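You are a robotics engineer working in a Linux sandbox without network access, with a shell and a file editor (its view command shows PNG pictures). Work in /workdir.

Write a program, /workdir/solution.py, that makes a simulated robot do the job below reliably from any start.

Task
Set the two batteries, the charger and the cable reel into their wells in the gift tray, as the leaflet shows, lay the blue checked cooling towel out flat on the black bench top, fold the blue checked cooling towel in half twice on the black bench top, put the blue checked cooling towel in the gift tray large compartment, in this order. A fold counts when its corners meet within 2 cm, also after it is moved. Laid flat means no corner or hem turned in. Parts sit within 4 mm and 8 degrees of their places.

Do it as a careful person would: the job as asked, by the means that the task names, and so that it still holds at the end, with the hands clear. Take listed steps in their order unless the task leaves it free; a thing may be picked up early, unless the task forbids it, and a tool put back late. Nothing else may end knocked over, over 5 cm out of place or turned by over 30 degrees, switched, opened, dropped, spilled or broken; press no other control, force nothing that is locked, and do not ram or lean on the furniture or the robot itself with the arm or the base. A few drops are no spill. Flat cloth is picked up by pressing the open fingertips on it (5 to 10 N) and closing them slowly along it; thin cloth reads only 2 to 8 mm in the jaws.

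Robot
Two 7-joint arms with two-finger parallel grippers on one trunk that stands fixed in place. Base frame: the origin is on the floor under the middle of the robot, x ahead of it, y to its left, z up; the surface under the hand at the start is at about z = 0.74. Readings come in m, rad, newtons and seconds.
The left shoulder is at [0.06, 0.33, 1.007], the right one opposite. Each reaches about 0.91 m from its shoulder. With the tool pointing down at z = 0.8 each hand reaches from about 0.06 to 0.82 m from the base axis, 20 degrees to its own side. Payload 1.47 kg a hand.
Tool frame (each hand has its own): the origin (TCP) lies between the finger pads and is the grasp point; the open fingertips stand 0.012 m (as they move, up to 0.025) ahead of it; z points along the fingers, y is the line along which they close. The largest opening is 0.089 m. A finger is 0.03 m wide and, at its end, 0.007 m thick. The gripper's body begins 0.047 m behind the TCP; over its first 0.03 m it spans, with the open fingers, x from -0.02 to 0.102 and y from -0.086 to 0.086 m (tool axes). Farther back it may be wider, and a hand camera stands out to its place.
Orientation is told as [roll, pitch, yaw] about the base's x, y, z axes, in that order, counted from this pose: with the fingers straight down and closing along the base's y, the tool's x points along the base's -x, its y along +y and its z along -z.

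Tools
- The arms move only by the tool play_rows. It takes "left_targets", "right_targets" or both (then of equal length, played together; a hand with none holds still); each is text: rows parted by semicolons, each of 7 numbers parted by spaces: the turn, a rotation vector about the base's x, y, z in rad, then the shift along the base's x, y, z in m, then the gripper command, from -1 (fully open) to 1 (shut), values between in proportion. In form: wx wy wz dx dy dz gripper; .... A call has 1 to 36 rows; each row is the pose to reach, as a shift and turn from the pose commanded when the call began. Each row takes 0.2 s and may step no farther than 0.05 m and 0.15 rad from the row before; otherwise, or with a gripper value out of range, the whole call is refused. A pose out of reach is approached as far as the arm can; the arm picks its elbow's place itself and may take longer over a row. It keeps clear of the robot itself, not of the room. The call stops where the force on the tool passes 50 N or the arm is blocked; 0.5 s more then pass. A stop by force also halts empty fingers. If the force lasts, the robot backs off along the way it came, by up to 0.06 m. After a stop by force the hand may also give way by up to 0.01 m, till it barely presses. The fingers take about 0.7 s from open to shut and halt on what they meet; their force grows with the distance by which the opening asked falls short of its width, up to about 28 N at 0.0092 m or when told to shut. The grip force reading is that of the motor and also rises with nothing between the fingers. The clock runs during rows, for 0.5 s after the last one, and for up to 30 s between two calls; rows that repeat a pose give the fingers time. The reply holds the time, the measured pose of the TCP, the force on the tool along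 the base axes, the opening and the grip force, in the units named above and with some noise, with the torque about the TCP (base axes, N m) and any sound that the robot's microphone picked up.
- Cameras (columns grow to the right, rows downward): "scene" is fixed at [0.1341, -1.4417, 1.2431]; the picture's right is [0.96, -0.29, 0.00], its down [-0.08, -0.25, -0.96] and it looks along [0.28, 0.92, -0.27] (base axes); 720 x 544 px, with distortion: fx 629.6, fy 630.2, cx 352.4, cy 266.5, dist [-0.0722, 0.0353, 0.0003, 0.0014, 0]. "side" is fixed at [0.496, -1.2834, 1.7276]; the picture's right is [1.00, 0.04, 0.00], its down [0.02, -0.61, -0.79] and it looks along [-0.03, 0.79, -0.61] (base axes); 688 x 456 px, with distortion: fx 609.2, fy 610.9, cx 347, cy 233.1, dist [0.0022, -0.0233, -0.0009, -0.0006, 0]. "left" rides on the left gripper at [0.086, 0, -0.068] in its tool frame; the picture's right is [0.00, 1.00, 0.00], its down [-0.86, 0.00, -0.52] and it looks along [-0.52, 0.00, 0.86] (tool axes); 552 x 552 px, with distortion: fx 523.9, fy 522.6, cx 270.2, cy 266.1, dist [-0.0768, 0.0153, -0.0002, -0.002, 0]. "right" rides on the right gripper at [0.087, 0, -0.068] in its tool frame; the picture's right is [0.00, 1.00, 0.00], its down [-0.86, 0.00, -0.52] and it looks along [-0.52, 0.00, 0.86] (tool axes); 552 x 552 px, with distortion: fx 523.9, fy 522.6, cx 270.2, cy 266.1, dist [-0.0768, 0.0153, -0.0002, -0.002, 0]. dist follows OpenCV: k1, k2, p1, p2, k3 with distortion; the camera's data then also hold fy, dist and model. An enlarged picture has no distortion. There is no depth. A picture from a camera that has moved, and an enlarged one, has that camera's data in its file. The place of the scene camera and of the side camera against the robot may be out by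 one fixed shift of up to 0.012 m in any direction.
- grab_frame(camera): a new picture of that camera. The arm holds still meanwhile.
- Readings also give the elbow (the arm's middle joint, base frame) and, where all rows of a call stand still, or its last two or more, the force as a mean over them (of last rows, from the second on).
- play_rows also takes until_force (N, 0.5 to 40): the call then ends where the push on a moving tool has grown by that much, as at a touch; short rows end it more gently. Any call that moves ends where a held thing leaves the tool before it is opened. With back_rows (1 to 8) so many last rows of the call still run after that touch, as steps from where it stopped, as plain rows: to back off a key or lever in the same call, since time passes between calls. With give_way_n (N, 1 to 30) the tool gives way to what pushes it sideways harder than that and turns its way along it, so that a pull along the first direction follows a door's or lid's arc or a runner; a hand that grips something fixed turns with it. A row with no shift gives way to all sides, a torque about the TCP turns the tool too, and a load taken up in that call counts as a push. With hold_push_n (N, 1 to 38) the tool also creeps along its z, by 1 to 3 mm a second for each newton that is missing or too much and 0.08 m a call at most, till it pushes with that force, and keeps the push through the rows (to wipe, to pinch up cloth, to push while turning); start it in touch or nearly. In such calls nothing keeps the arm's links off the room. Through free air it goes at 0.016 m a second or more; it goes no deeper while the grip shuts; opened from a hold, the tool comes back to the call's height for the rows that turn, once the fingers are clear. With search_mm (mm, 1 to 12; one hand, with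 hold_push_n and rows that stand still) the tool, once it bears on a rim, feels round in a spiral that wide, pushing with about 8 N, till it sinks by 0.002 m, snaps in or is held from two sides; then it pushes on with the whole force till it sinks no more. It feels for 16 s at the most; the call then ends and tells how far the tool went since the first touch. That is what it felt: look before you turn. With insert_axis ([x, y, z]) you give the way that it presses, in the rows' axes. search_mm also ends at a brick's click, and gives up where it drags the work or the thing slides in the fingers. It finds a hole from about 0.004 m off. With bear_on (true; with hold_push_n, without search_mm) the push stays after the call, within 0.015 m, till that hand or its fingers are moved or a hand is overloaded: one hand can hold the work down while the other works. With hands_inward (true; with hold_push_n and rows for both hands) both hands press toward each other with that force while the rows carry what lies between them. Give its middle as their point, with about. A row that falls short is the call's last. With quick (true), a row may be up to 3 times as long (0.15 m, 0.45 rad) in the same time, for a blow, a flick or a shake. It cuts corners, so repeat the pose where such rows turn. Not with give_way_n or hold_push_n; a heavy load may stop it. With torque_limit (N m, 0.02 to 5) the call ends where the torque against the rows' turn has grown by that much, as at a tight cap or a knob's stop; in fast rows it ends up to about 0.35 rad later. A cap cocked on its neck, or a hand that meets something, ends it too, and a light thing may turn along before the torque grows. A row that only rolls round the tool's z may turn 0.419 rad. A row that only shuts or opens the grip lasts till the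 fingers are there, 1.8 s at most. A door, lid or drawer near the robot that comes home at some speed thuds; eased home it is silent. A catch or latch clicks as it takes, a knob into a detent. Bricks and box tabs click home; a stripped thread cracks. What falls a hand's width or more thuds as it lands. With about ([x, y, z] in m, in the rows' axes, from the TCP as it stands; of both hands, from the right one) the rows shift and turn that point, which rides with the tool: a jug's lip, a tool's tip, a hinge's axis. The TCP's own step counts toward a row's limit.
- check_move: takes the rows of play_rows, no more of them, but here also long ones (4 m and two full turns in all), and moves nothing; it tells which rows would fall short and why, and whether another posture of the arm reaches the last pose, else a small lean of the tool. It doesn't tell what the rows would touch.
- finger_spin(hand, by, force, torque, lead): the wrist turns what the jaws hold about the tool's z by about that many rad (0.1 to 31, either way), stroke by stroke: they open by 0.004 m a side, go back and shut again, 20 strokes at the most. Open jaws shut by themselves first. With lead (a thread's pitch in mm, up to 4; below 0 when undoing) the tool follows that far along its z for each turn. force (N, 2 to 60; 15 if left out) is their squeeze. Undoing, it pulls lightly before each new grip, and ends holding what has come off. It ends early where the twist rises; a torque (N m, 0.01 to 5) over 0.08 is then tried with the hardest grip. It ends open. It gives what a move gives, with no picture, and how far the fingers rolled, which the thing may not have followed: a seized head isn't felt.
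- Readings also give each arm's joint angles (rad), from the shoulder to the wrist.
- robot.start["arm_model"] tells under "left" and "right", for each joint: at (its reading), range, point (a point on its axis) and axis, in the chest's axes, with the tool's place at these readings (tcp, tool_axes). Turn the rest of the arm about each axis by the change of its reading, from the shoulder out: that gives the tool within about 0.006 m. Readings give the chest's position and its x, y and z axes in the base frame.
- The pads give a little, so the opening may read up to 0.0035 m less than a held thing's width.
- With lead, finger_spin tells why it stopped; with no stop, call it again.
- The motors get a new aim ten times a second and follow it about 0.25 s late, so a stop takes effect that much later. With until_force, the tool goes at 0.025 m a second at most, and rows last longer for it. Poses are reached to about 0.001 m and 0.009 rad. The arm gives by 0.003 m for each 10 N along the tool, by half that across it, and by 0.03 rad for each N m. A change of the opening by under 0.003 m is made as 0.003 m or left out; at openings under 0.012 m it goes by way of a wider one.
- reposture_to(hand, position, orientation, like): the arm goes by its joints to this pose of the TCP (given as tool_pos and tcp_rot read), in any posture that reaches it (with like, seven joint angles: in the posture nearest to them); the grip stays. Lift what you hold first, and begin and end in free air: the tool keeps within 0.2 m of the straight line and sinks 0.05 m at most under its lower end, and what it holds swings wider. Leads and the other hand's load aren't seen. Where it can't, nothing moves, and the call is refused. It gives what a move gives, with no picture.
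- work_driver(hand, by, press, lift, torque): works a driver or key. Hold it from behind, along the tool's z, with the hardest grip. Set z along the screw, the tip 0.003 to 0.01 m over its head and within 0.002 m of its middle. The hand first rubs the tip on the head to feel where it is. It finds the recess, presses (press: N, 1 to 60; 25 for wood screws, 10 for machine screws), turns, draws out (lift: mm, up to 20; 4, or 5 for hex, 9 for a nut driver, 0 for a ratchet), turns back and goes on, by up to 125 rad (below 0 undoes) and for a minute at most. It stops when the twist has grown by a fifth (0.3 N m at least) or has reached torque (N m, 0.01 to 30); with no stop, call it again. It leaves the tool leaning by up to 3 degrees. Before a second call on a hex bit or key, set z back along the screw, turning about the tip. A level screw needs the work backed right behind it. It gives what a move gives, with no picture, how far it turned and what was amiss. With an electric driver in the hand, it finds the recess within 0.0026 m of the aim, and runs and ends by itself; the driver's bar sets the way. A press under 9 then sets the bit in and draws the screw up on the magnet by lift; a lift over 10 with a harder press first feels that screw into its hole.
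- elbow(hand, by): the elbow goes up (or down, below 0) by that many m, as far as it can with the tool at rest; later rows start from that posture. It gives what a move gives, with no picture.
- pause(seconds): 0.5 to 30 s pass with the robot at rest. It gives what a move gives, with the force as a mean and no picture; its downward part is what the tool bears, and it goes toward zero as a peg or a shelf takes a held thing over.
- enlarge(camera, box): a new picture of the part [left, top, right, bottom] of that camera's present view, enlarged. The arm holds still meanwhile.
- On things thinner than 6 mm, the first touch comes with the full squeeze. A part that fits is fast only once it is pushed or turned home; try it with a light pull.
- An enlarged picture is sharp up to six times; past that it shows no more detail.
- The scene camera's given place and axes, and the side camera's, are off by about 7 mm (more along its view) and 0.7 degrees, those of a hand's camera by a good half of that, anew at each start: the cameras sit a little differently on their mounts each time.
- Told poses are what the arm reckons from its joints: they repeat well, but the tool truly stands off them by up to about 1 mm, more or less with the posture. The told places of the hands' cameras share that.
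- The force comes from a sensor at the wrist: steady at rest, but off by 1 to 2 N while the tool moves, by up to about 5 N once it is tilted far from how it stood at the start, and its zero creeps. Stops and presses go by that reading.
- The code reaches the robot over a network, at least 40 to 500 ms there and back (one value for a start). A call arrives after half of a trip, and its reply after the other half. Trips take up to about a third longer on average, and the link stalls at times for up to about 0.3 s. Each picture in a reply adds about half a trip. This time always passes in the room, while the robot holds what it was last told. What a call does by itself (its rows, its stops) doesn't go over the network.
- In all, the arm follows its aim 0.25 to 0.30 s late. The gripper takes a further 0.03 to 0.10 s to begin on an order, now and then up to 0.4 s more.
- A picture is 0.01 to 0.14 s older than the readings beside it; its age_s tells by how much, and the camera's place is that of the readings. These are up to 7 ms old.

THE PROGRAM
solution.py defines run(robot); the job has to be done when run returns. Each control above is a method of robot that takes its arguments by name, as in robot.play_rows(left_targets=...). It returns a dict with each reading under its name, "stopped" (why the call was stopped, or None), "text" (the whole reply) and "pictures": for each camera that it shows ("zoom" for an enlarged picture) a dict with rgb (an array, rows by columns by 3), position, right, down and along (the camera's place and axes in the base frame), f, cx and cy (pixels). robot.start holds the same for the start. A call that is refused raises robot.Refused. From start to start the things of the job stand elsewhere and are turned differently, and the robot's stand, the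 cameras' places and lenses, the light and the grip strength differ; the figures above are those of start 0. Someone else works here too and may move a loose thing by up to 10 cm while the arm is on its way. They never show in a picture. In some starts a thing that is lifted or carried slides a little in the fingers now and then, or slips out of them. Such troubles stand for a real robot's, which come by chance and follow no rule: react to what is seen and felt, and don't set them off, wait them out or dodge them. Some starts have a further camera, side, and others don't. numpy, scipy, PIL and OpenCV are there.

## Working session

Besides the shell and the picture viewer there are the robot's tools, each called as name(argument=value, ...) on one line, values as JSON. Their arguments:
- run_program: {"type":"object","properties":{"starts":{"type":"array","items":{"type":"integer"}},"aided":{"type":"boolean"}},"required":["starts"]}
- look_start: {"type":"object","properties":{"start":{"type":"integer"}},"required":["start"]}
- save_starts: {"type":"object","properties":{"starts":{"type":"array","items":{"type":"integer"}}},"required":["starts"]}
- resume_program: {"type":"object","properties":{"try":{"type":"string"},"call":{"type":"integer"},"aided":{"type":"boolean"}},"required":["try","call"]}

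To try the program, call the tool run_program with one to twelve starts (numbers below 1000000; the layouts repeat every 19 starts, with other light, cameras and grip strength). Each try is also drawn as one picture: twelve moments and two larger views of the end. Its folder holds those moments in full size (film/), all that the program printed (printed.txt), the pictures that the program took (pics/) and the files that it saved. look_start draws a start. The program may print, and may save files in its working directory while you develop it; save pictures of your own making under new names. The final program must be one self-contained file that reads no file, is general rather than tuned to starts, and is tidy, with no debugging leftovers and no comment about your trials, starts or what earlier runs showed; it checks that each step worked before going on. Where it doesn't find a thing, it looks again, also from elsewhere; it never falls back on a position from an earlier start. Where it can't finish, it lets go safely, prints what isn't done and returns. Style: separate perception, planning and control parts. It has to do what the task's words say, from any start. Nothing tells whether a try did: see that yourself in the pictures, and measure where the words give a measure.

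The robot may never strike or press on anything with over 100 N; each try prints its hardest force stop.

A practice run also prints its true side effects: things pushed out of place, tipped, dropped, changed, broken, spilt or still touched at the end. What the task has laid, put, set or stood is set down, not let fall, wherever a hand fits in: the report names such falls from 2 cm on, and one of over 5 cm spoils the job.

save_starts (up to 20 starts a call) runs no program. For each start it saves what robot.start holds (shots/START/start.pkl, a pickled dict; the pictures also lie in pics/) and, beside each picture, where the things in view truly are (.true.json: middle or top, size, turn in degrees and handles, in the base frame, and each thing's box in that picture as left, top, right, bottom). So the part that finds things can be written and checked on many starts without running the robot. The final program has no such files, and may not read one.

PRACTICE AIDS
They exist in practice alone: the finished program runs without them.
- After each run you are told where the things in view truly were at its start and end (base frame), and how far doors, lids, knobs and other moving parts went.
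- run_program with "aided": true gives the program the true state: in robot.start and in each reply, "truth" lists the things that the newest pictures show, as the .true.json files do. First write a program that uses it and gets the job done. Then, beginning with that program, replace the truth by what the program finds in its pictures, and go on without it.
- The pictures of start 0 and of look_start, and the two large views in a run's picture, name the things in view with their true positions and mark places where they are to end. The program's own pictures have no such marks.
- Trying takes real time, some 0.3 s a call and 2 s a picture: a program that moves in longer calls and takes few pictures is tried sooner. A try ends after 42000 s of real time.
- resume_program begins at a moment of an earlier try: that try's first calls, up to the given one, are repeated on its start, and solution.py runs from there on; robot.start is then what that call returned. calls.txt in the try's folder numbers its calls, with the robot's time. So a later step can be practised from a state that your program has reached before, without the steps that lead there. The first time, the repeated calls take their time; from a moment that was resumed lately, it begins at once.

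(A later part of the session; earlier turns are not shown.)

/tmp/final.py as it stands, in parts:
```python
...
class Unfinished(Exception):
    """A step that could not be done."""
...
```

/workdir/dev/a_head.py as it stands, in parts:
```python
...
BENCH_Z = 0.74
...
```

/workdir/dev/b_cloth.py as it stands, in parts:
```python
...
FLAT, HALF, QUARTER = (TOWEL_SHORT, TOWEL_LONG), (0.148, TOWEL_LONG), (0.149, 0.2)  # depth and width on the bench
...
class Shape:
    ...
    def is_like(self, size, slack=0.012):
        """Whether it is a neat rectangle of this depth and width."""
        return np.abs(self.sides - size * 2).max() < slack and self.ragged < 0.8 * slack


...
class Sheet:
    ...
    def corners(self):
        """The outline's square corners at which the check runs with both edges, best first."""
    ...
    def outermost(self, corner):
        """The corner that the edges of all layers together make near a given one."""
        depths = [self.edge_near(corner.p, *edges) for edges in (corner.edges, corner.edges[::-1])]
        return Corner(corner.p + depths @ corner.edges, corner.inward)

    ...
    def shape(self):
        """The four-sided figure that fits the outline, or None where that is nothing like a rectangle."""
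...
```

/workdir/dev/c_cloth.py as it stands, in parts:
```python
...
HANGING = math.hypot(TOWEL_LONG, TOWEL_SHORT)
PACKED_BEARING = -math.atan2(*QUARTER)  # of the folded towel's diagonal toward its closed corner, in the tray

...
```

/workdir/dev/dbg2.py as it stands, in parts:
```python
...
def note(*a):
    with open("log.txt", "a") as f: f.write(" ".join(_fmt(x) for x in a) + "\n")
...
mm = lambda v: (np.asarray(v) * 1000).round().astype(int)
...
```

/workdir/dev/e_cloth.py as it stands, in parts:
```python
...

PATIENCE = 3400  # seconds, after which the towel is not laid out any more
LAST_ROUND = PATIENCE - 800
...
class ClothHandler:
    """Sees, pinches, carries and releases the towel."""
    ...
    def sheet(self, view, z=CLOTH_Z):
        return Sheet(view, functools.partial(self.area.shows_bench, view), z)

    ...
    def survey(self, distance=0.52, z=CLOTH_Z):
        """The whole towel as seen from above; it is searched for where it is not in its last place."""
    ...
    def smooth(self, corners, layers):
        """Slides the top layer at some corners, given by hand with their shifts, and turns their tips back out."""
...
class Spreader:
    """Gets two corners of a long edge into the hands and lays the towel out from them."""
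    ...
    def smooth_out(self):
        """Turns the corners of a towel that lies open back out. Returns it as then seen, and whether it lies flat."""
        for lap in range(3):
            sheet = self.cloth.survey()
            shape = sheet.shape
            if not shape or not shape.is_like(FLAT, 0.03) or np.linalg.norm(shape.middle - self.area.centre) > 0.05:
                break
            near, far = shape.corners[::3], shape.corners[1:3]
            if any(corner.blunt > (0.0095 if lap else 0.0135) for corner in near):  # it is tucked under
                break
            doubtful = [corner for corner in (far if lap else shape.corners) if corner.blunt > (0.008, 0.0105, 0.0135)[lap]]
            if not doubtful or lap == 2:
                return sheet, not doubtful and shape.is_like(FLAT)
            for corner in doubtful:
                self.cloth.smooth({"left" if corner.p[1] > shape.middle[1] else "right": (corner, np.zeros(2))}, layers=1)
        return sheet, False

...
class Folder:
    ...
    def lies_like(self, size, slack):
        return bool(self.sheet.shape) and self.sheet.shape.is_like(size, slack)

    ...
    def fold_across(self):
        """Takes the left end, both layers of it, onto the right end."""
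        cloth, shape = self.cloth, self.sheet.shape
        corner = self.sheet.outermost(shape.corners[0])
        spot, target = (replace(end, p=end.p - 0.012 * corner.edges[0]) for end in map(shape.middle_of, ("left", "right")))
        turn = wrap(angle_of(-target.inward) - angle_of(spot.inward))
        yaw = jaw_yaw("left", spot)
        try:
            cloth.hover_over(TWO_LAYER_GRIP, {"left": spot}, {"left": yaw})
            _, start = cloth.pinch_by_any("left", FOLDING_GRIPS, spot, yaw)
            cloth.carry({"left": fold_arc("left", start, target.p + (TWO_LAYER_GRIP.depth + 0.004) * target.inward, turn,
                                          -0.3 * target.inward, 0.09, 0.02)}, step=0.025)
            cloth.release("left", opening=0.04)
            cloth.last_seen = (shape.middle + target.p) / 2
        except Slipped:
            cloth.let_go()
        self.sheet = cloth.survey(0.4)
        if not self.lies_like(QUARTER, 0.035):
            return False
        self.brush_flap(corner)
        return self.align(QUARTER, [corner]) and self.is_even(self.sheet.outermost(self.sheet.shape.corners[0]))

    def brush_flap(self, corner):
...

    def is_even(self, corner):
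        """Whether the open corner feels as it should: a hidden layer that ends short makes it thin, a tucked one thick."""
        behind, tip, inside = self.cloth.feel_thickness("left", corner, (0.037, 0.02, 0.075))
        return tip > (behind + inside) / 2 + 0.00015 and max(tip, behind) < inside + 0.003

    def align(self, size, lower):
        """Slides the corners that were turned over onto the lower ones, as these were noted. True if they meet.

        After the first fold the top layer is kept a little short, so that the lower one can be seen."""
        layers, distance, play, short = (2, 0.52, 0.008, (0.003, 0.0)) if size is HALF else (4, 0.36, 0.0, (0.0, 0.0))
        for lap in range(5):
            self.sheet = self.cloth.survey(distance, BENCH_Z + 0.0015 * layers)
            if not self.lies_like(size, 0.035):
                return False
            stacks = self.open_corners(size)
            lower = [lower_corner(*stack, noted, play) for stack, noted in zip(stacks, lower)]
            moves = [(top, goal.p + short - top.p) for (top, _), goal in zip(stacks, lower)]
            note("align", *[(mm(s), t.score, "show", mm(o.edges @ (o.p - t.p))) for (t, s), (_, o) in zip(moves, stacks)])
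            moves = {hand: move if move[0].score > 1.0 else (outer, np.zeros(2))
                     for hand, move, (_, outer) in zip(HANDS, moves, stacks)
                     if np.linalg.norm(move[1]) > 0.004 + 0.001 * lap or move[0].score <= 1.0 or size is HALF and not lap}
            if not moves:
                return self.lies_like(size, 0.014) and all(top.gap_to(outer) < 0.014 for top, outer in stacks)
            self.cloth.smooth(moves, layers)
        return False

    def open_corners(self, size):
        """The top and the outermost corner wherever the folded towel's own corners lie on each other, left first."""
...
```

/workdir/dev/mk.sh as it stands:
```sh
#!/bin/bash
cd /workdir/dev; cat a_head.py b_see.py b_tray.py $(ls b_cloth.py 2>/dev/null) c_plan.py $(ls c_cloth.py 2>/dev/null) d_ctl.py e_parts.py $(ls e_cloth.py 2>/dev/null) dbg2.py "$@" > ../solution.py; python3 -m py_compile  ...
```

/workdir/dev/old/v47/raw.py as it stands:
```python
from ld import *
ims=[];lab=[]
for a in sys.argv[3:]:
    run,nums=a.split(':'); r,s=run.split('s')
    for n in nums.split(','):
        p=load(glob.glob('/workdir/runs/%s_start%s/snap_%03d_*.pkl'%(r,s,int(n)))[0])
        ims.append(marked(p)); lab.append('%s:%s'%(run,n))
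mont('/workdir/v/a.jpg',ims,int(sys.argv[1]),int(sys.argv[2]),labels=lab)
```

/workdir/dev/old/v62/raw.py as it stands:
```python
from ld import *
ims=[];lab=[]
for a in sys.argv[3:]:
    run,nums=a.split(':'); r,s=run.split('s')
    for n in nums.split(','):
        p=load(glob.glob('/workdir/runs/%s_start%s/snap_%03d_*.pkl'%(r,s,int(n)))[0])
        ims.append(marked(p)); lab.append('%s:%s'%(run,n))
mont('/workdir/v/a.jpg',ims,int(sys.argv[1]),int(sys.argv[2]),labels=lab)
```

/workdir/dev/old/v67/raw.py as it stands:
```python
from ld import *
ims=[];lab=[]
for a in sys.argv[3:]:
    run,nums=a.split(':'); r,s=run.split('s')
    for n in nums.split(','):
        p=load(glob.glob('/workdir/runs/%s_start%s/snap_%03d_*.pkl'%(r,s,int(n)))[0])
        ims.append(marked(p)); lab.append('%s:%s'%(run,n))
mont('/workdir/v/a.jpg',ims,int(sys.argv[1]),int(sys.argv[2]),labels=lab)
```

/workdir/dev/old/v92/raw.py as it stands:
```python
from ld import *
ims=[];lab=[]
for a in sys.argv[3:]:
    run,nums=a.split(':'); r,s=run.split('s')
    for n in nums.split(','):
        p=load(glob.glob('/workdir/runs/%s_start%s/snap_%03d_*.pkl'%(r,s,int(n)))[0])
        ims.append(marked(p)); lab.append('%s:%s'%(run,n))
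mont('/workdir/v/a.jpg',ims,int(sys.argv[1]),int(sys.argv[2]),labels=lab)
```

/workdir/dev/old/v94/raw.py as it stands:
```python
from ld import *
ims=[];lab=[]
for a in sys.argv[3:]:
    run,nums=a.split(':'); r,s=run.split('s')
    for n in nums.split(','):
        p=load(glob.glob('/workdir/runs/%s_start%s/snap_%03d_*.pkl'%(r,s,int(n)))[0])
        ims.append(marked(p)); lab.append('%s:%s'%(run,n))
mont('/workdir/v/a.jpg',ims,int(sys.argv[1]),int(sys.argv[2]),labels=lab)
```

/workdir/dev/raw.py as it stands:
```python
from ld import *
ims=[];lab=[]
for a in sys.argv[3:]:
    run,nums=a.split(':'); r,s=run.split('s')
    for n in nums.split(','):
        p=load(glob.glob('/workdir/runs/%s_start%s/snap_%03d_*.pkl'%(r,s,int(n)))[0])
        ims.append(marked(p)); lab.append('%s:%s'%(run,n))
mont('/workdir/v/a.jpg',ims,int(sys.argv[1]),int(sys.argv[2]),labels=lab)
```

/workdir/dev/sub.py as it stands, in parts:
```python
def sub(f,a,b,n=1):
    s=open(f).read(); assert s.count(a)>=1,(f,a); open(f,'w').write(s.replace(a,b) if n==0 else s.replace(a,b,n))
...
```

```bash
cd /workdir/dev; mkdir -p old/v99; cp a_head.py b_see.py b_tray.py b_cloth.py c_plan.py c_cloth.py d_ctl.py e_parts.py e_cloth.py old/v99/; cp ../solution.py old/v99/solution_final.py
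cat > /tmp/p.py <<'EOF'
from sub import *
sub('e_cloth.py','''            if any(corner.blunt > (0.0095 if lap else 0.0135) for corner in near):  # it is tucked under
                break
            doubtful = [corner for corner in (far if lap else shape.corners) if corner.blunt > (0.008, 0.0105, 0.0135)[lap]]
            if not doubtful or lap == 2:
                return sheet, not doubtful and shape.is_like(FLAT)
''','''            tucked_under = any(corner.blunt > (0.0095 if lap else 0.0135) for corner in near)
            doubtful = [corner for corner in (far if lap or tucked_under else shape.corners)
                        if corner.blunt > (0.008, 0.0105, 0.0135)[lap]]
            if not doubtful or lap == 2:
                return sheet, not (doubtful or tucked_under) and shape.is_like(FLAT)
''')
sub('e_cloth.py','''        return self.align(QUARTER, [corner]) and self.is_even(self.sheet.outermost(self.sheet.shape.corners[0]))
''','''        return self.align(QUARTER, [corner]) and self.is_even() and self.advance_flap()
''')
sub('e_cloth.py','''    def is_even(self, corner):
        """Whether the open corner feels as it should: a hidden layer that ends short makes it thin, a tucked one thick."""
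''','''    def is_even(self):
        """Whether the open corner feels as it should: a hidden layer that ends short makes it thin, a tucked one thick."""
        corner = self.sheet.outermost(self.sheet.shape.corners[0])
''')
sub('e_cloth.py','''    def align(self, size, lower):
''','''    def advance_flap(self):
        """Towing tends to draw the flap back, so it is slid a little ahead. True if the towel still lies neat."""
        top, outer = self.open_corners(QUARTER)[0]
        shift = np.clip(outer.edges @ (top.p - outer.p), 0.0, 0.007) + FLAP_LEAD
        note("advance", mm(shift))
        self.cloth.smooth({"left": (top, -shift @ outer.edges)}, layers=4)
        self.sheet = self.cloth.survey(0.36, BENCH_Z + 0.006)
        return self.lies_like(QUARTER, 0.02)

    def align(self, size, lower):
''')
sub('e_cloth.py','return self.lies_like(size, 0.014) and','return self.lies_like(size, 0.016) and')
sub('e_cloth.py','PATIENCE = 3400','PATIENCE = 4200')
sub('c_cloth.py','''PACKED_BEARING =''','''FLAP_LEAD = (0.008, 0.005)  # across and along the folded towel; about half of it is lost as hand and cloth give
PACKED_BEARING =''')
EOF
PYTHONPATH=. python3 /tmp/p.py
cat > x25.py <<'EOF'
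exec_laps = 1
_so2 = ClothHandler.shake_out
_lf = Spreader.lay_flat
_laps = [0]
def _lay(s, anew=False):
    _laps[0] += 1
    return _lf(s, anew)
Spreader.lay_flat = _lay
import builtins
def print(*a):
    builtins.print(*a)
    if 'anew' in a[0] and _laps[0] >= exec_laps: raise Unfinished('lap cap')
CAP = 3600
_run2 = run
def run(robot):
    _run2(robot)
    raise RuntimeError('debug build')
EOF
./mk.sh x5.py x25.py
python3 mkf.py /tmp/final.py; python3 lint.py /tmp/final.py | grep -v -E "unused local|self.hand|SPACING"
```

```text
lines 2267 longest 124
```

run_program(starts=[127,128,129,130,131,132,133,134,135,136,137,138], aided=true)

```text
start 127: the program crashed; ended at 1660 s after 872 calls; force stops 0; side effects: none; picture: runs/100_start127/film.png
truly, at the start (base frame, m): gift battery middle [0.45, 0.07, 0.749], turned -116.0 degrees; gift battery middle [0.34, 0.154, 0.749], turned 25.0 degrees; charger middle [0.344, -0.428, 0.751], turned 5.0 degrees; cable reel middle [0.528, 0.107, 0.749], turned 87.0 degrees; blue checked cooling towel middle [0.49, 0.427, 0.756], its own corners [[0.427, 0.487, 0.741], [0.39, 0.432, 0.741], [0.615, 0.399, 0.741], [0.609, 0.526, 0.741]], 31% lying open; black bench top top [0.62, 0.08, 0.74], turned 90.0 degrees; gift tray large compartment top [0.51, -0.191, 0.744], turned -90.0 degrees; gift tray middle [0.51, -0.24, 0.755], turned -90.0 degrees; leaflet middle [0.777, -0.198, 0.873], turned -87.0 degrees
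truly, at the end (base frame, m): gift battery middle [0.417, -0.339, 0.754], turned 0.0 degrees; gift battery middle [0.459, -0.339, 0.754], turned 0.0 degrees; charger middle [0.518, -0.338, 0.755], turned -90.0 degrees; cable reel middle [0.591, -0.339, 0.753], turned 86.0 degrees; blue checked cooling towel middle [0.507, -0.182, 0.748], its own corners [[0.415, -0.111, 0.747], [0.413, -0.109, 0.745], [0.42, -0.108, 0.762], [0.417, -0.111, 0.755]], 26% lying open; black bench top top [0.62, 0.08, 0.74], turned 90.0 degrees; gift tray large compartment top [0.51, -0.19, 0.744], turned -90.0 degrees
Traceback (most recent call last):
  File "solution.py", line 2471, in run
    raise RuntimeError('debug build')
RuntimeError: debug build

start 128: the program crashed; ended at 757 s after 398 calls; force stops 0; side effects: none; picture: runs/100_start128/film.png
truly, at the start (base frame, m): gift battery middle [0.526, 0.14, 0.749], turned 128.0 degrees; gift battery middle [0.4, 0.003, 0.749], turned -158.0 degrees; charger middle [0.355, -0.36, 0.751], turned -145.0 degrees; cable reel middle [0.369, -0.113, 0.749], turned -49.0 degrees; blue checked cooling towel middle [0.56, 0.375, 0.76], its own corners [[0.518, 0.443, 0.741], [0.476, 0.4, 0.741], [0.687, 0.356, 0.741], [0.681, 0.423, 0.746]], 24% lying open; black bench top top [0.67, 0.08, 0.74], turned 90.0 degrees; gift tray large compartment top [0.56, -0.191, 0.744], turned -90.0 degrees; gift tray middle [0.56, -0.24, 0.755], turned -90.0 degrees; leaflet middle [0.832, -0.09, 0.873], turned -85.0 degrees
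truly, at the end (base frame, m): gift battery middle [0.467, -0.338, 0.754], turned 0.0 degrees; gift battery middle [0.509, -0.34, 0.754], turned 0.0 degrees; charger middle [0.569, -0.339, 0.755], turned -90.0 degrees; cable reel middle [0.641, -0.34, 0.753], turned 34.0 degrees; blue checked cooling towel middle [0.555, -0.189, 0.748], its own corners [[0.465, -0.122, 0.749], [0.46, -0.122, 0.745], [0.458, -0.121, 0.755], [0.455, -0.124, 0.754]], 25% lying open; black bench top top [0.67, 0.08, 0.74], turned 90.0 degrees; gift tray large compartment top [0.56, -0.191, 0.744], turned -90.0 degrees
Traceback (most recent call last):
  File "solution.py", line 2471, in run
    raise RuntimeError('debug build')
RuntimeError: debug build

start 129: the program crashed; ended at 948 s after 480 calls; force stops 0; side effects: none; picture: runs/100_start129/film.png
truly, at the start (base frame, m): gift battery middle [0.343, 0.1, 0.749], turned -55.0 degrees; gift battery middle [0.302, -0.038, 0.749], turned 140.0 degrees; charger middle [0.329, -0.371, 0.751], turned -19.0 degrees; cable reel middle [0.456, -0.001, 0.749], turned -18.0 degrees; blue checked cooling towel middle [0.605, 0.444, 0.76], its own corners [[0.575, 0.507, 0.741], [0.51, 0.469, 0.741], [0.724, 0.414, 0.741], [0.727, 0.478, 0.745]], 21% lying open; black bench top top [0.62, 0.08, 0.74], turned 90.0 degrees; gift tray large compartment top [0.51, -0.191, 0.744], turned -90.0 degrees; gift tray middle [0.51, -0.24, 0.755], turned -90.0 degrees; leaflet middle [0.81, -0.16, 0.873], turned -92.0 degrees
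truly, at the end (base frame, m): gift battery middle [0.414, -0.338, 0.753], turned 0.0 degrees; gift battery middle [0.457, -0.339, 0.753], turned 1.0 degrees; charger middle [0.517, -0.339, 0.755], turned -90.0 degrees; cable reel middle [0.589, -0.34, 0.753], turned -16.0 degrees; blue checked cooling towel middle [0.509, -0.186, 0.748], its own corners [[0.413, -0.122, 0.749], [0.417, -0.112, 0.745], [0.418, -0.113, 0.761], [0.415, -0.116, 0.756]], 26% lying open; black bench top top [0.62, 0.08, 0.74], turned 90.0 degrees; gift tray large compartment top [0.51, -0.191, 0.744], turned -90.0 degrees
Traceback (most recent call last):
  File "solution.py", line 2471, in run
    raise RuntimeError('debug build')
RuntimeError: debug build

start 130: the program crashed; ended at 792 s after 439 calls; force stops 0; side effects: none; picture: runs/100_start130/film.png
truly, at the start (base frame, m): gift battery middle [0.253, -0.196, 0.749], turned 26.0 degrees; gift battery middle [0.277, -0.292, 0.749], turned 13.0 degrees; charger middle [0.273, -0.466, 0.751], turned 10.0 degrees; cable reel middle [0.269, -0.061, 0.749], turned -40.0 degrees; blue checked cooling towel middle [0.467, 0.299, 0.757], its own corners [[0.399, 0.353, 0.741], [0.359, 0.282, 0.741], [0.585, 0.31, 0.752], [0.568, 0.376, 0.741]], 27% lying open; black bench top top [0.57, -0.02, 0.74], turned 90.0 degrees; gift tray large compartment top [0.46, -0.291, 0.744], turned -90.0 degrees; gift tray middle [0.46, -0.34, 0.755], turned -90.0 degrees; leaflet middle [0.747, -0.325, 0.873], turned -80.0 degrees
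truly, at the end (base frame, m): gift battery middle [0.407, -0.439, 0.754], turned 0.0 degrees; gift battery middle [0.366, -0.441, 0.754], turned 0.0 degrees; charger middle [0.466, -0.44, 0.755], turned -90.0 degrees; cable reel middle [0.538, -0.439, 0.753], turned -67.0 degrees; blue checked cooling towel middle [0.472, -0.295, 0.749], its own corners [[0.378, -0.227, 0.753], [0.382, -0.221, 0.756], [0.378, -0.22, 0.748], [0.379, -0.231, 0.751]], 27% lying open; black bench top top [0.57, -0.02, 0.74], turned 90.0 degrees; gift tray large compartment top [0.459, -0.291, 0.744], turned -90.0 degrees; gift tray middle [0.459, -0.34, 0.755], turned -90.0 degrees
Traceback (most recent call last):
  File "solution.py", line 2471, in run
    raise RuntimeError('debug build')
RuntimeError: debug build

start 131: the program crashed; ended at 956 s after 448 calls; force stops 0; side effects: none; picture: runs/100_start131/film.png
truly, at the start (base frame, m): gift battery middle [0.255, -0.439, 0.749], turned 149.0 degrees; gift battery middle [0.367, -0.009, 0.749], turned 124.0 degrees; charger middle [0.275, -0.299, 0.751], turned -112.0 degrees; cable reel middle [0.272, -0.08, 0.749], turned -156.0 degrees; blue checked cooling towel middle [0.506, 0.395, 0.759], its own corners [[0.453, 0.452, 0.741], [0.41, 0.387, 0.742], [0.642, 0.377, 0.742], [0.585, 0.5, 0.741]], 27% lying open; black bench top top [0.57, 0.08, 0.74], turned 90.0 degrees; gift tray large compartment top [0.46, -0.191, 0.744], turned -90.0 degrees; gift tray middle [0.46, -0.24, 0.755], turned -90.0 degrees; leaflet middle [0.744, -0.183, 0.873], turned -95.0 degrees
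truly, at the end (base frame, m): gift battery middle [0.409, -0.341, 0.754], turned 0.0 degrees; gift battery middle [0.367, -0.341, 0.753], turned 0.0 degrees; charger middle [0.469, -0.34, 0.755], turned -90.0 degrees; cable reel middle [0.541, -0.34, 0.753], turned 124.0 degrees; blue checked cooling towel middle [0.434, 0.249, 0.742], its own corners [[0.282, 0.441, 0.744], [0.561, 0.438, 0.759], [0.563, 0.064, 0.757], [0.303, 0.053, 0.741]], 96% lying open; black bench top top [0.57, 0.08, 0.74], turned 90.0 degrees; gift tray large compartment top [0.46, -0.191, 0.744], turned -90.0 degrees
The towel is not neat on the bench: folding it anew.
Not done: the towel flat, folded twice and into the tray (lap cap)
Traceback (most recent call last):
  File "solution.py", line 2471, in run
    raise RuntimeError('debug build')
RuntimeError: debug build

start 132: the program crashed; ended at 1244 s after 689 calls; force stops 0; side effects: none; picture: runs/100_start132/film.png
truly, at the start (base frame, m): gift battery middle [0.581, -0.198, 0.749], turned -75.0 degrees; gift battery middle [0.354, -0.401, 0.749], turned 2.0 degrees; charger middle [0.384, -0.48, 0.751], turned 60.0 degrees; cable reel middle [0.451, -0.26, 0.749], turned 124.0 degrees; blue checked cooling towel middle [0.544, 0.193, 0.755], its own corners [[0.497, 0.253, 0.741], [0.434, 0.2, 0.741], [0.674, 0.188, 0.741], [0.699, 0.255, 0.741]], 31% lying open; black bench top top [0.67, -0.17, 0.74], turned 90.0 degrees; gift tray large compartment top [0.56, -0.441, 0.744], turned -90.0 degrees; gift tray middle [0.56, -0.49, 0.755], turned -90.0 degrees; leaflet middle [0.878, -0.497, 0.873], turned -86.0 degrees
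truly, at the end (base frame, m): gift battery middle [0.465, -0.589, 0.754], turned 0.0 degrees; gift battery middle [0.507, -0.589, 0.754], turned 0.0 degrees; charger middle [0.567, -0.59, 0.755], turned -90.0 degrees; cable reel middle [0.638, -0.589, 0.753], turned 124.0 degrees; blue checked cooling towel middle [0.557, -0.441, 0.749], its own corners [[0.464, -0.373, 0.745], [0.462, -0.382, 0.749], [0.463, -0.369, 0.751], [0.469, -0.371, 0.767]], 25% lying open; black bench top top [0.67, -0.17, 0.74], turned 90.0 degrees; gift tray large compartment top [0.56, -0.441, 0.744], turned -90.0 degrees; gift tray middle [0.56, -0.49, 0.755], turned -90.0 degrees
Traceback (most recent call last):
  File "solution.py", line 2471, in run
    raise RuntimeError('debug build')
RuntimeError: debug build

start 133: the program crashed; ended at 723 s after 376 calls; force stops 0; side effects: none; picture: runs/100_start133/film.png
truly, at the start (base frame, m): gift battery middle [0.278, 0.015, 0.749], turned 154.0 degrees; gift battery middle [0.258, -0.27, 0.749], turned -28.0 degrees; charger middle [0.265, -0.406, 0.751], turned -78.0 degrees; cable reel middle [0.434, -0.031, 0.749], turned -34.0 degrees; blue checked cooling towel middle [0.558, 0.331, 0.759], its own corners [[0.511, 0.412, 0.741], [0.466, 0.367, 0.741], [0.682, 0.285, 0.746], [0.694, 0.401, 0.741]], 30% lying open; black bench top top [0.57, 0.03, 0.74], turned 90.0 degrees; gift tray large compartment top [0.46, -0.241, 0.744], turned -90.0 degrees; gift tray middle [0.46, -0.29, 0.755], turned -90.0 degrees; leaflet middle [0.734, -0.309, 0.873], turned -87.0 degrees
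truly, at the end (base frame, m): gift battery middle [0.365, -0.389, 0.753], turned -1.0 degrees; gift battery middle [0.407, -0.39, 0.754], turned 0.0 degrees; charger middle [0.467, -0.389, 0.755], turned -90.0 degrees; cable reel middle [0.539, -0.39, 0.753], turned -34.0 degrees; blue checked cooling towel middle [0.458, -0.239, 0.748], its own corners [[0.371, -0.169, 0.749], [0.366, -0.173, 0.745], [0.364, -0.168, 0.759], [0.36, -0.173, 0.76]], 25% lying open; black bench top top [0.57, 0.03, 0.74], turned 90.0 degrees; gift tray large compartment top [0.46, -0.241, 0.744], turned -90.0 degrees; gift tray middle [0.46, -0.29, 0.755], turned -90.0 degrees
Traceback (most recent call last):
  File "solution.py", line 2471, in run
    raise RuntimeError('debug build')
RuntimeError: debug build

start 134: the program crashed; ended at 1448 s after 697 calls; force stops 0; side effects: none; picture: runs/100_start134/film.png
truly, at the start (base frame, m): gift battery middle [0.539, -0.101, 0.749], turned 150.0 degrees; gift battery middle [0.404, -0.262, 0.749], turned -50.0 degrees; charger middle [0.418, -0.407, 0.751], turned -82.0 degrees; cable reel middle [0.51, 0.066, 0.749], turned -112.0 degrees; blue checked cooling towel middle [0.574, 0.339, 0.76], its own corners [[0.513, 0.396, 0.742], [0.474, 0.321, 0.741], [0.713, 0.323, 0.746], [0.672, 0.421, 0.741]], 24% lying open; black bench top top [0.72, -0.02, 0.74], turned 90.0 degrees; gift tray large compartment top [0.61, -0.291, 0.744], turned -90.0 degrees; gift tray middle [0.61, -0.34, 0.755], turned -90.0 degrees
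truly, at the end (base frame, m): gift battery middle [0.516, -0.441, 0.753], turned 1.0 degrees; gift battery middle [0.559, -0.441, 0.753], turned 0.0 degrees; charger middle [0.619, -0.439, 0.755], turned -91.0 degrees; cable reel middle [0.69, -0.44, 0.753], turned -112.0 degrees; blue checked cooling towel middle [0.614, -0.295, 0.748], its own corners [[0.524, -0.223, 0.76], [0.52, -0.228, 0.76], [0.522, -0.226, 0.749], [0.52, -0.225, 0.748]], 26% lying open; black bench top top [0.72, -0.02, 0.74], turned 90.0 degrees; gift tray large compartment top [0.61, -0.291, 0.744], turned -90.0 degrees
The towel is not neat in the tray: folding it anew.
Not done: the towel flat, folded twice and into the tray (lap cap)
Traceback (most recent call last):
  File "solution.py", line 2471, in run
    raise RuntimeError('debug build')
RuntimeError: debug build

start 135: the program crashed; ended at 867 s after 476 calls; force stops 0; side effects: none; picture: runs/100_start135/film.png
truly, at the start (base frame, m): gift battery middle [0.488, 0.038, 0.749], turned -98.0 degrees; gift battery middle [0.417, -0.225, 0.749], turned 79.0 degrees; charger middle [0.423, -0.382, 0.751], turned -110.0 degrees; cable reel middle [0.576, -0.104, 0.749], turned 63.0 degrees; blue checked cooling towel middle [0.65, 0.381, 0.758], its own corners [[0.583, 0.434, 0.741], [0.541, 0.366, 0.741], [0.757, 0.375, 0.742], [0.744, 0.485, 0.741]], 29% lying open; black bench top top [0.72, -0.02, 0.74], turned 90.0 degrees; gift tray large compartment top [0.61, -0.291, 0.744], turned -90.0 degrees; gift tray middle [0.61, -0.34, 0.755], turned -90.0 degrees
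truly, at the end (base frame, m): gift battery middle [0.558, -0.44, 0.753], turned 0.0 degrees; gift battery middle [0.516, -0.44, 0.754], turned 0.0 degrees; charger middle [0.618, -0.439, 0.755], turned -90.0 degrees; cable reel middle [0.69, -0.437, 0.753], turned 67.0 degrees; blue checked cooling towel middle [0.605, -0.291, 0.748], its own corners [[0.504, -0.233, 0.749], [0.504, -0.233, 0.747], [0.505, -0.229, 0.749], [0.502, -0.237, 0.752]], 26% lying open; black bench top top [0.72, -0.02, 0.74], turned 90.0 degrees; gift tray large compartment top [0.609, -0.29, 0.744], turned -90.0 degrees
Traceback (most recent call last):
  File "solution.py", line 2471, in run
    raise RuntimeError('debug build')
RuntimeError: debug build

start 136: the program crashed; ended at 720 s after 408 calls; force stops 0; side effects: none; picture: runs/100_start136/film.png
truly, at the start (base frame, m): gift battery middle [0.286, -0.175, 0.749], turned 32.0 degrees; gift battery middle [0.322, -0.037, 0.749], turned 176.0 degrees; charger middle [0.314, -0.354, 0.751], turned 91.0 degrees; cable reel middle [0.31, 0.077, 0.749], turned -21.0 degrees; blue checked cooling towel middle [0.591, 0.446, 0.757], its own corners [[0.529, 0.506, 0.741], [0.492, 0.44, 0.741], [0.719, 0.453, 0.742], [0.753, 0.472, 0.741]], 29% lying open; black bench top top [0.62, 0.13, 0.74], turned 90.0 degrees; gift tray large compartment top [0.51, -0.141, 0.744], turned -90.0 degrees; gift tray middle [0.51, -0.19, 0.755], turned -90.0 degrees; leaflet middle [0.849, -0.127, 0.873], turned -93.0 degrees
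truly, at the end (base frame, m): gift battery middle [0.456, -0.288, 0.753], turned 0.0 degrees; gift battery middle [0.415, -0.289, 0.753], turned -1.0 degrees; charger middle [0.518, -0.288, 0.755], turned -91.0 degrees; cable reel middle [0.59, -0.288, 0.753], turned -56.0 degrees; blue checked cooling towel middle [0.504, -0.131, 0.748], its own corners [[0.415, -0.059, 0.747], [0.41, -0.059, 0.746], [0.411, -0.059, 0.754], [0.409, -0.061, 0.752]], 25% lying open; black bench top top [0.62, 0.13, 0.74], turned 90.0 degrees; gift tray large compartment top [0.509, -0.14, 0.744], turned -90.0 degrees
Traceback (most recent call last):
  File "solution.py", line 2471, in run
    raise RuntimeError('debug build')
RuntimeError: debug build

start 137: the program crashed; ended at 1134 s after 616 calls; force stops 0; side effects: none; picture: runs/100_start137/film.png
truly, at the start (base frame, m): gift battery middle [0.376, 0.132, 0.749], turned 64.0 degrees; gift battery middle [0.321, -0.077, 0.749], turned 61.0 degrees; charger middle [0.429, -0.449, 0.751], turned 168.0 degrees; cable reel middle [0.43, -0.004, 0.749], turned -61.0 degrees; blue checked cooling towel middle [0.573, 0.427, 0.756], its own corners [[0.507, 0.471, 0.741], [0.468, 0.399, 0.741], [0.692, 0.441, 0.741], [0.69, 0.535, 0.741]], 31% lying open; black bench top top [0.62, 0.08, 0.74], turned 90.0 degrees; gift tray large compartment top [0.51, -0.191, 0.744], turned -90.0 degrees; gift tray middle [0.51, -0.24, 0.755], turned -90.0 degrees; leaflet middle [0.795, -0.241, 0.873], turned -78.0 degrees
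truly, at the end (base frame, m): gift battery middle [0.415, -0.34, 0.753], turned 0.0 degrees; gift battery middle [0.457, -0.341, 0.753], turned 0.0 degrees; charger middle [0.517, -0.341, 0.755], turned -90.0 degrees; cable reel middle [0.589, -0.34, 0.753], turned -58.0 degrees; blue checked cooling towel middle [0.507, -0.189, 0.748], its own corners [[0.415, -0.119, 0.746], [0.415, -0.122, 0.75], [0.414, -0.118, 0.753], [0.416, -0.116, 0.76]], 26% lying open; black bench top top [0.62, 0.08, 0.74], turned 90.0 degrees; gift tray large compartment top [0.51, -0.191, 0.744], turned -90.0 degrees
Traceback (most recent call last):
  File "solution.py", line 2471, in run
    raise RuntimeError('debug build')
RuntimeError: debug build

start 138: the program crashed; ended at 940 s after 484 calls; force stops 0; side effects: none; picture: runs/100_start138/film.png
truly, at the start (base frame, m): gift battery middle [0.317, -0.113, 0.749], turned 12.0 degrees; gift battery middle [0.326, -0.209, 0.749], turned 50.0 degrees; charger middle [0.404, -0.402, 0.751], turned 16.0 degrees; cable reel middle [0.35, 0.033, 0.749], turned 7.0 degrees; blue checked cooling towel middle [0.567, 0.47, 0.758], its own corners [[0.529, 0.548, 0.741], [0.461, 0.5, 0.741], [0.695, 0.42, 0.749], [0.695, 0.502, 0.741]], 27% lying open; black bench top top [0.62, 0.13, 0.74], turned 90.0 degrees; gift tray large compartment top [0.51, -0.141, 0.744], turned -90.0 degrees; gift tray middle [0.51, -0.19, 0.755], turned -90.0 degrees; leaflet middle [0.824, -0.18, 0.873], turned -80.0 degrees
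truly, at the end (base frame, m): gift battery middle [0.416, -0.289, 0.753], turned 0.0 degrees; gift battery middle [0.459, -0.289, 0.754], turned 0.0 degrees; charger middle [0.519, -0.29, 0.755], turned -90.0 degrees; cable reel middle [0.589, -0.29, 0.753], turned -17.0 degrees; blue checked cooling towel middle [0.509, -0.144, 0.748], its own corners [[0.413, -0.072, 0.745], [0.416, -0.074, 0.747], [0.416, -0.077, 0.752], [0.418, -0.075, 0.756]], 26% lying open; black bench top top [0.62, 0.13, 0.74], turned 90.0 degrees; gift tray large compartment top [0.51, -0.141, 0.744], turned -90.0 degrees
Traceback (most recent call last):
  File "solution.py", line 2471, in run
    raise RuntimeError('debug build')
RuntimeError: debug build
```

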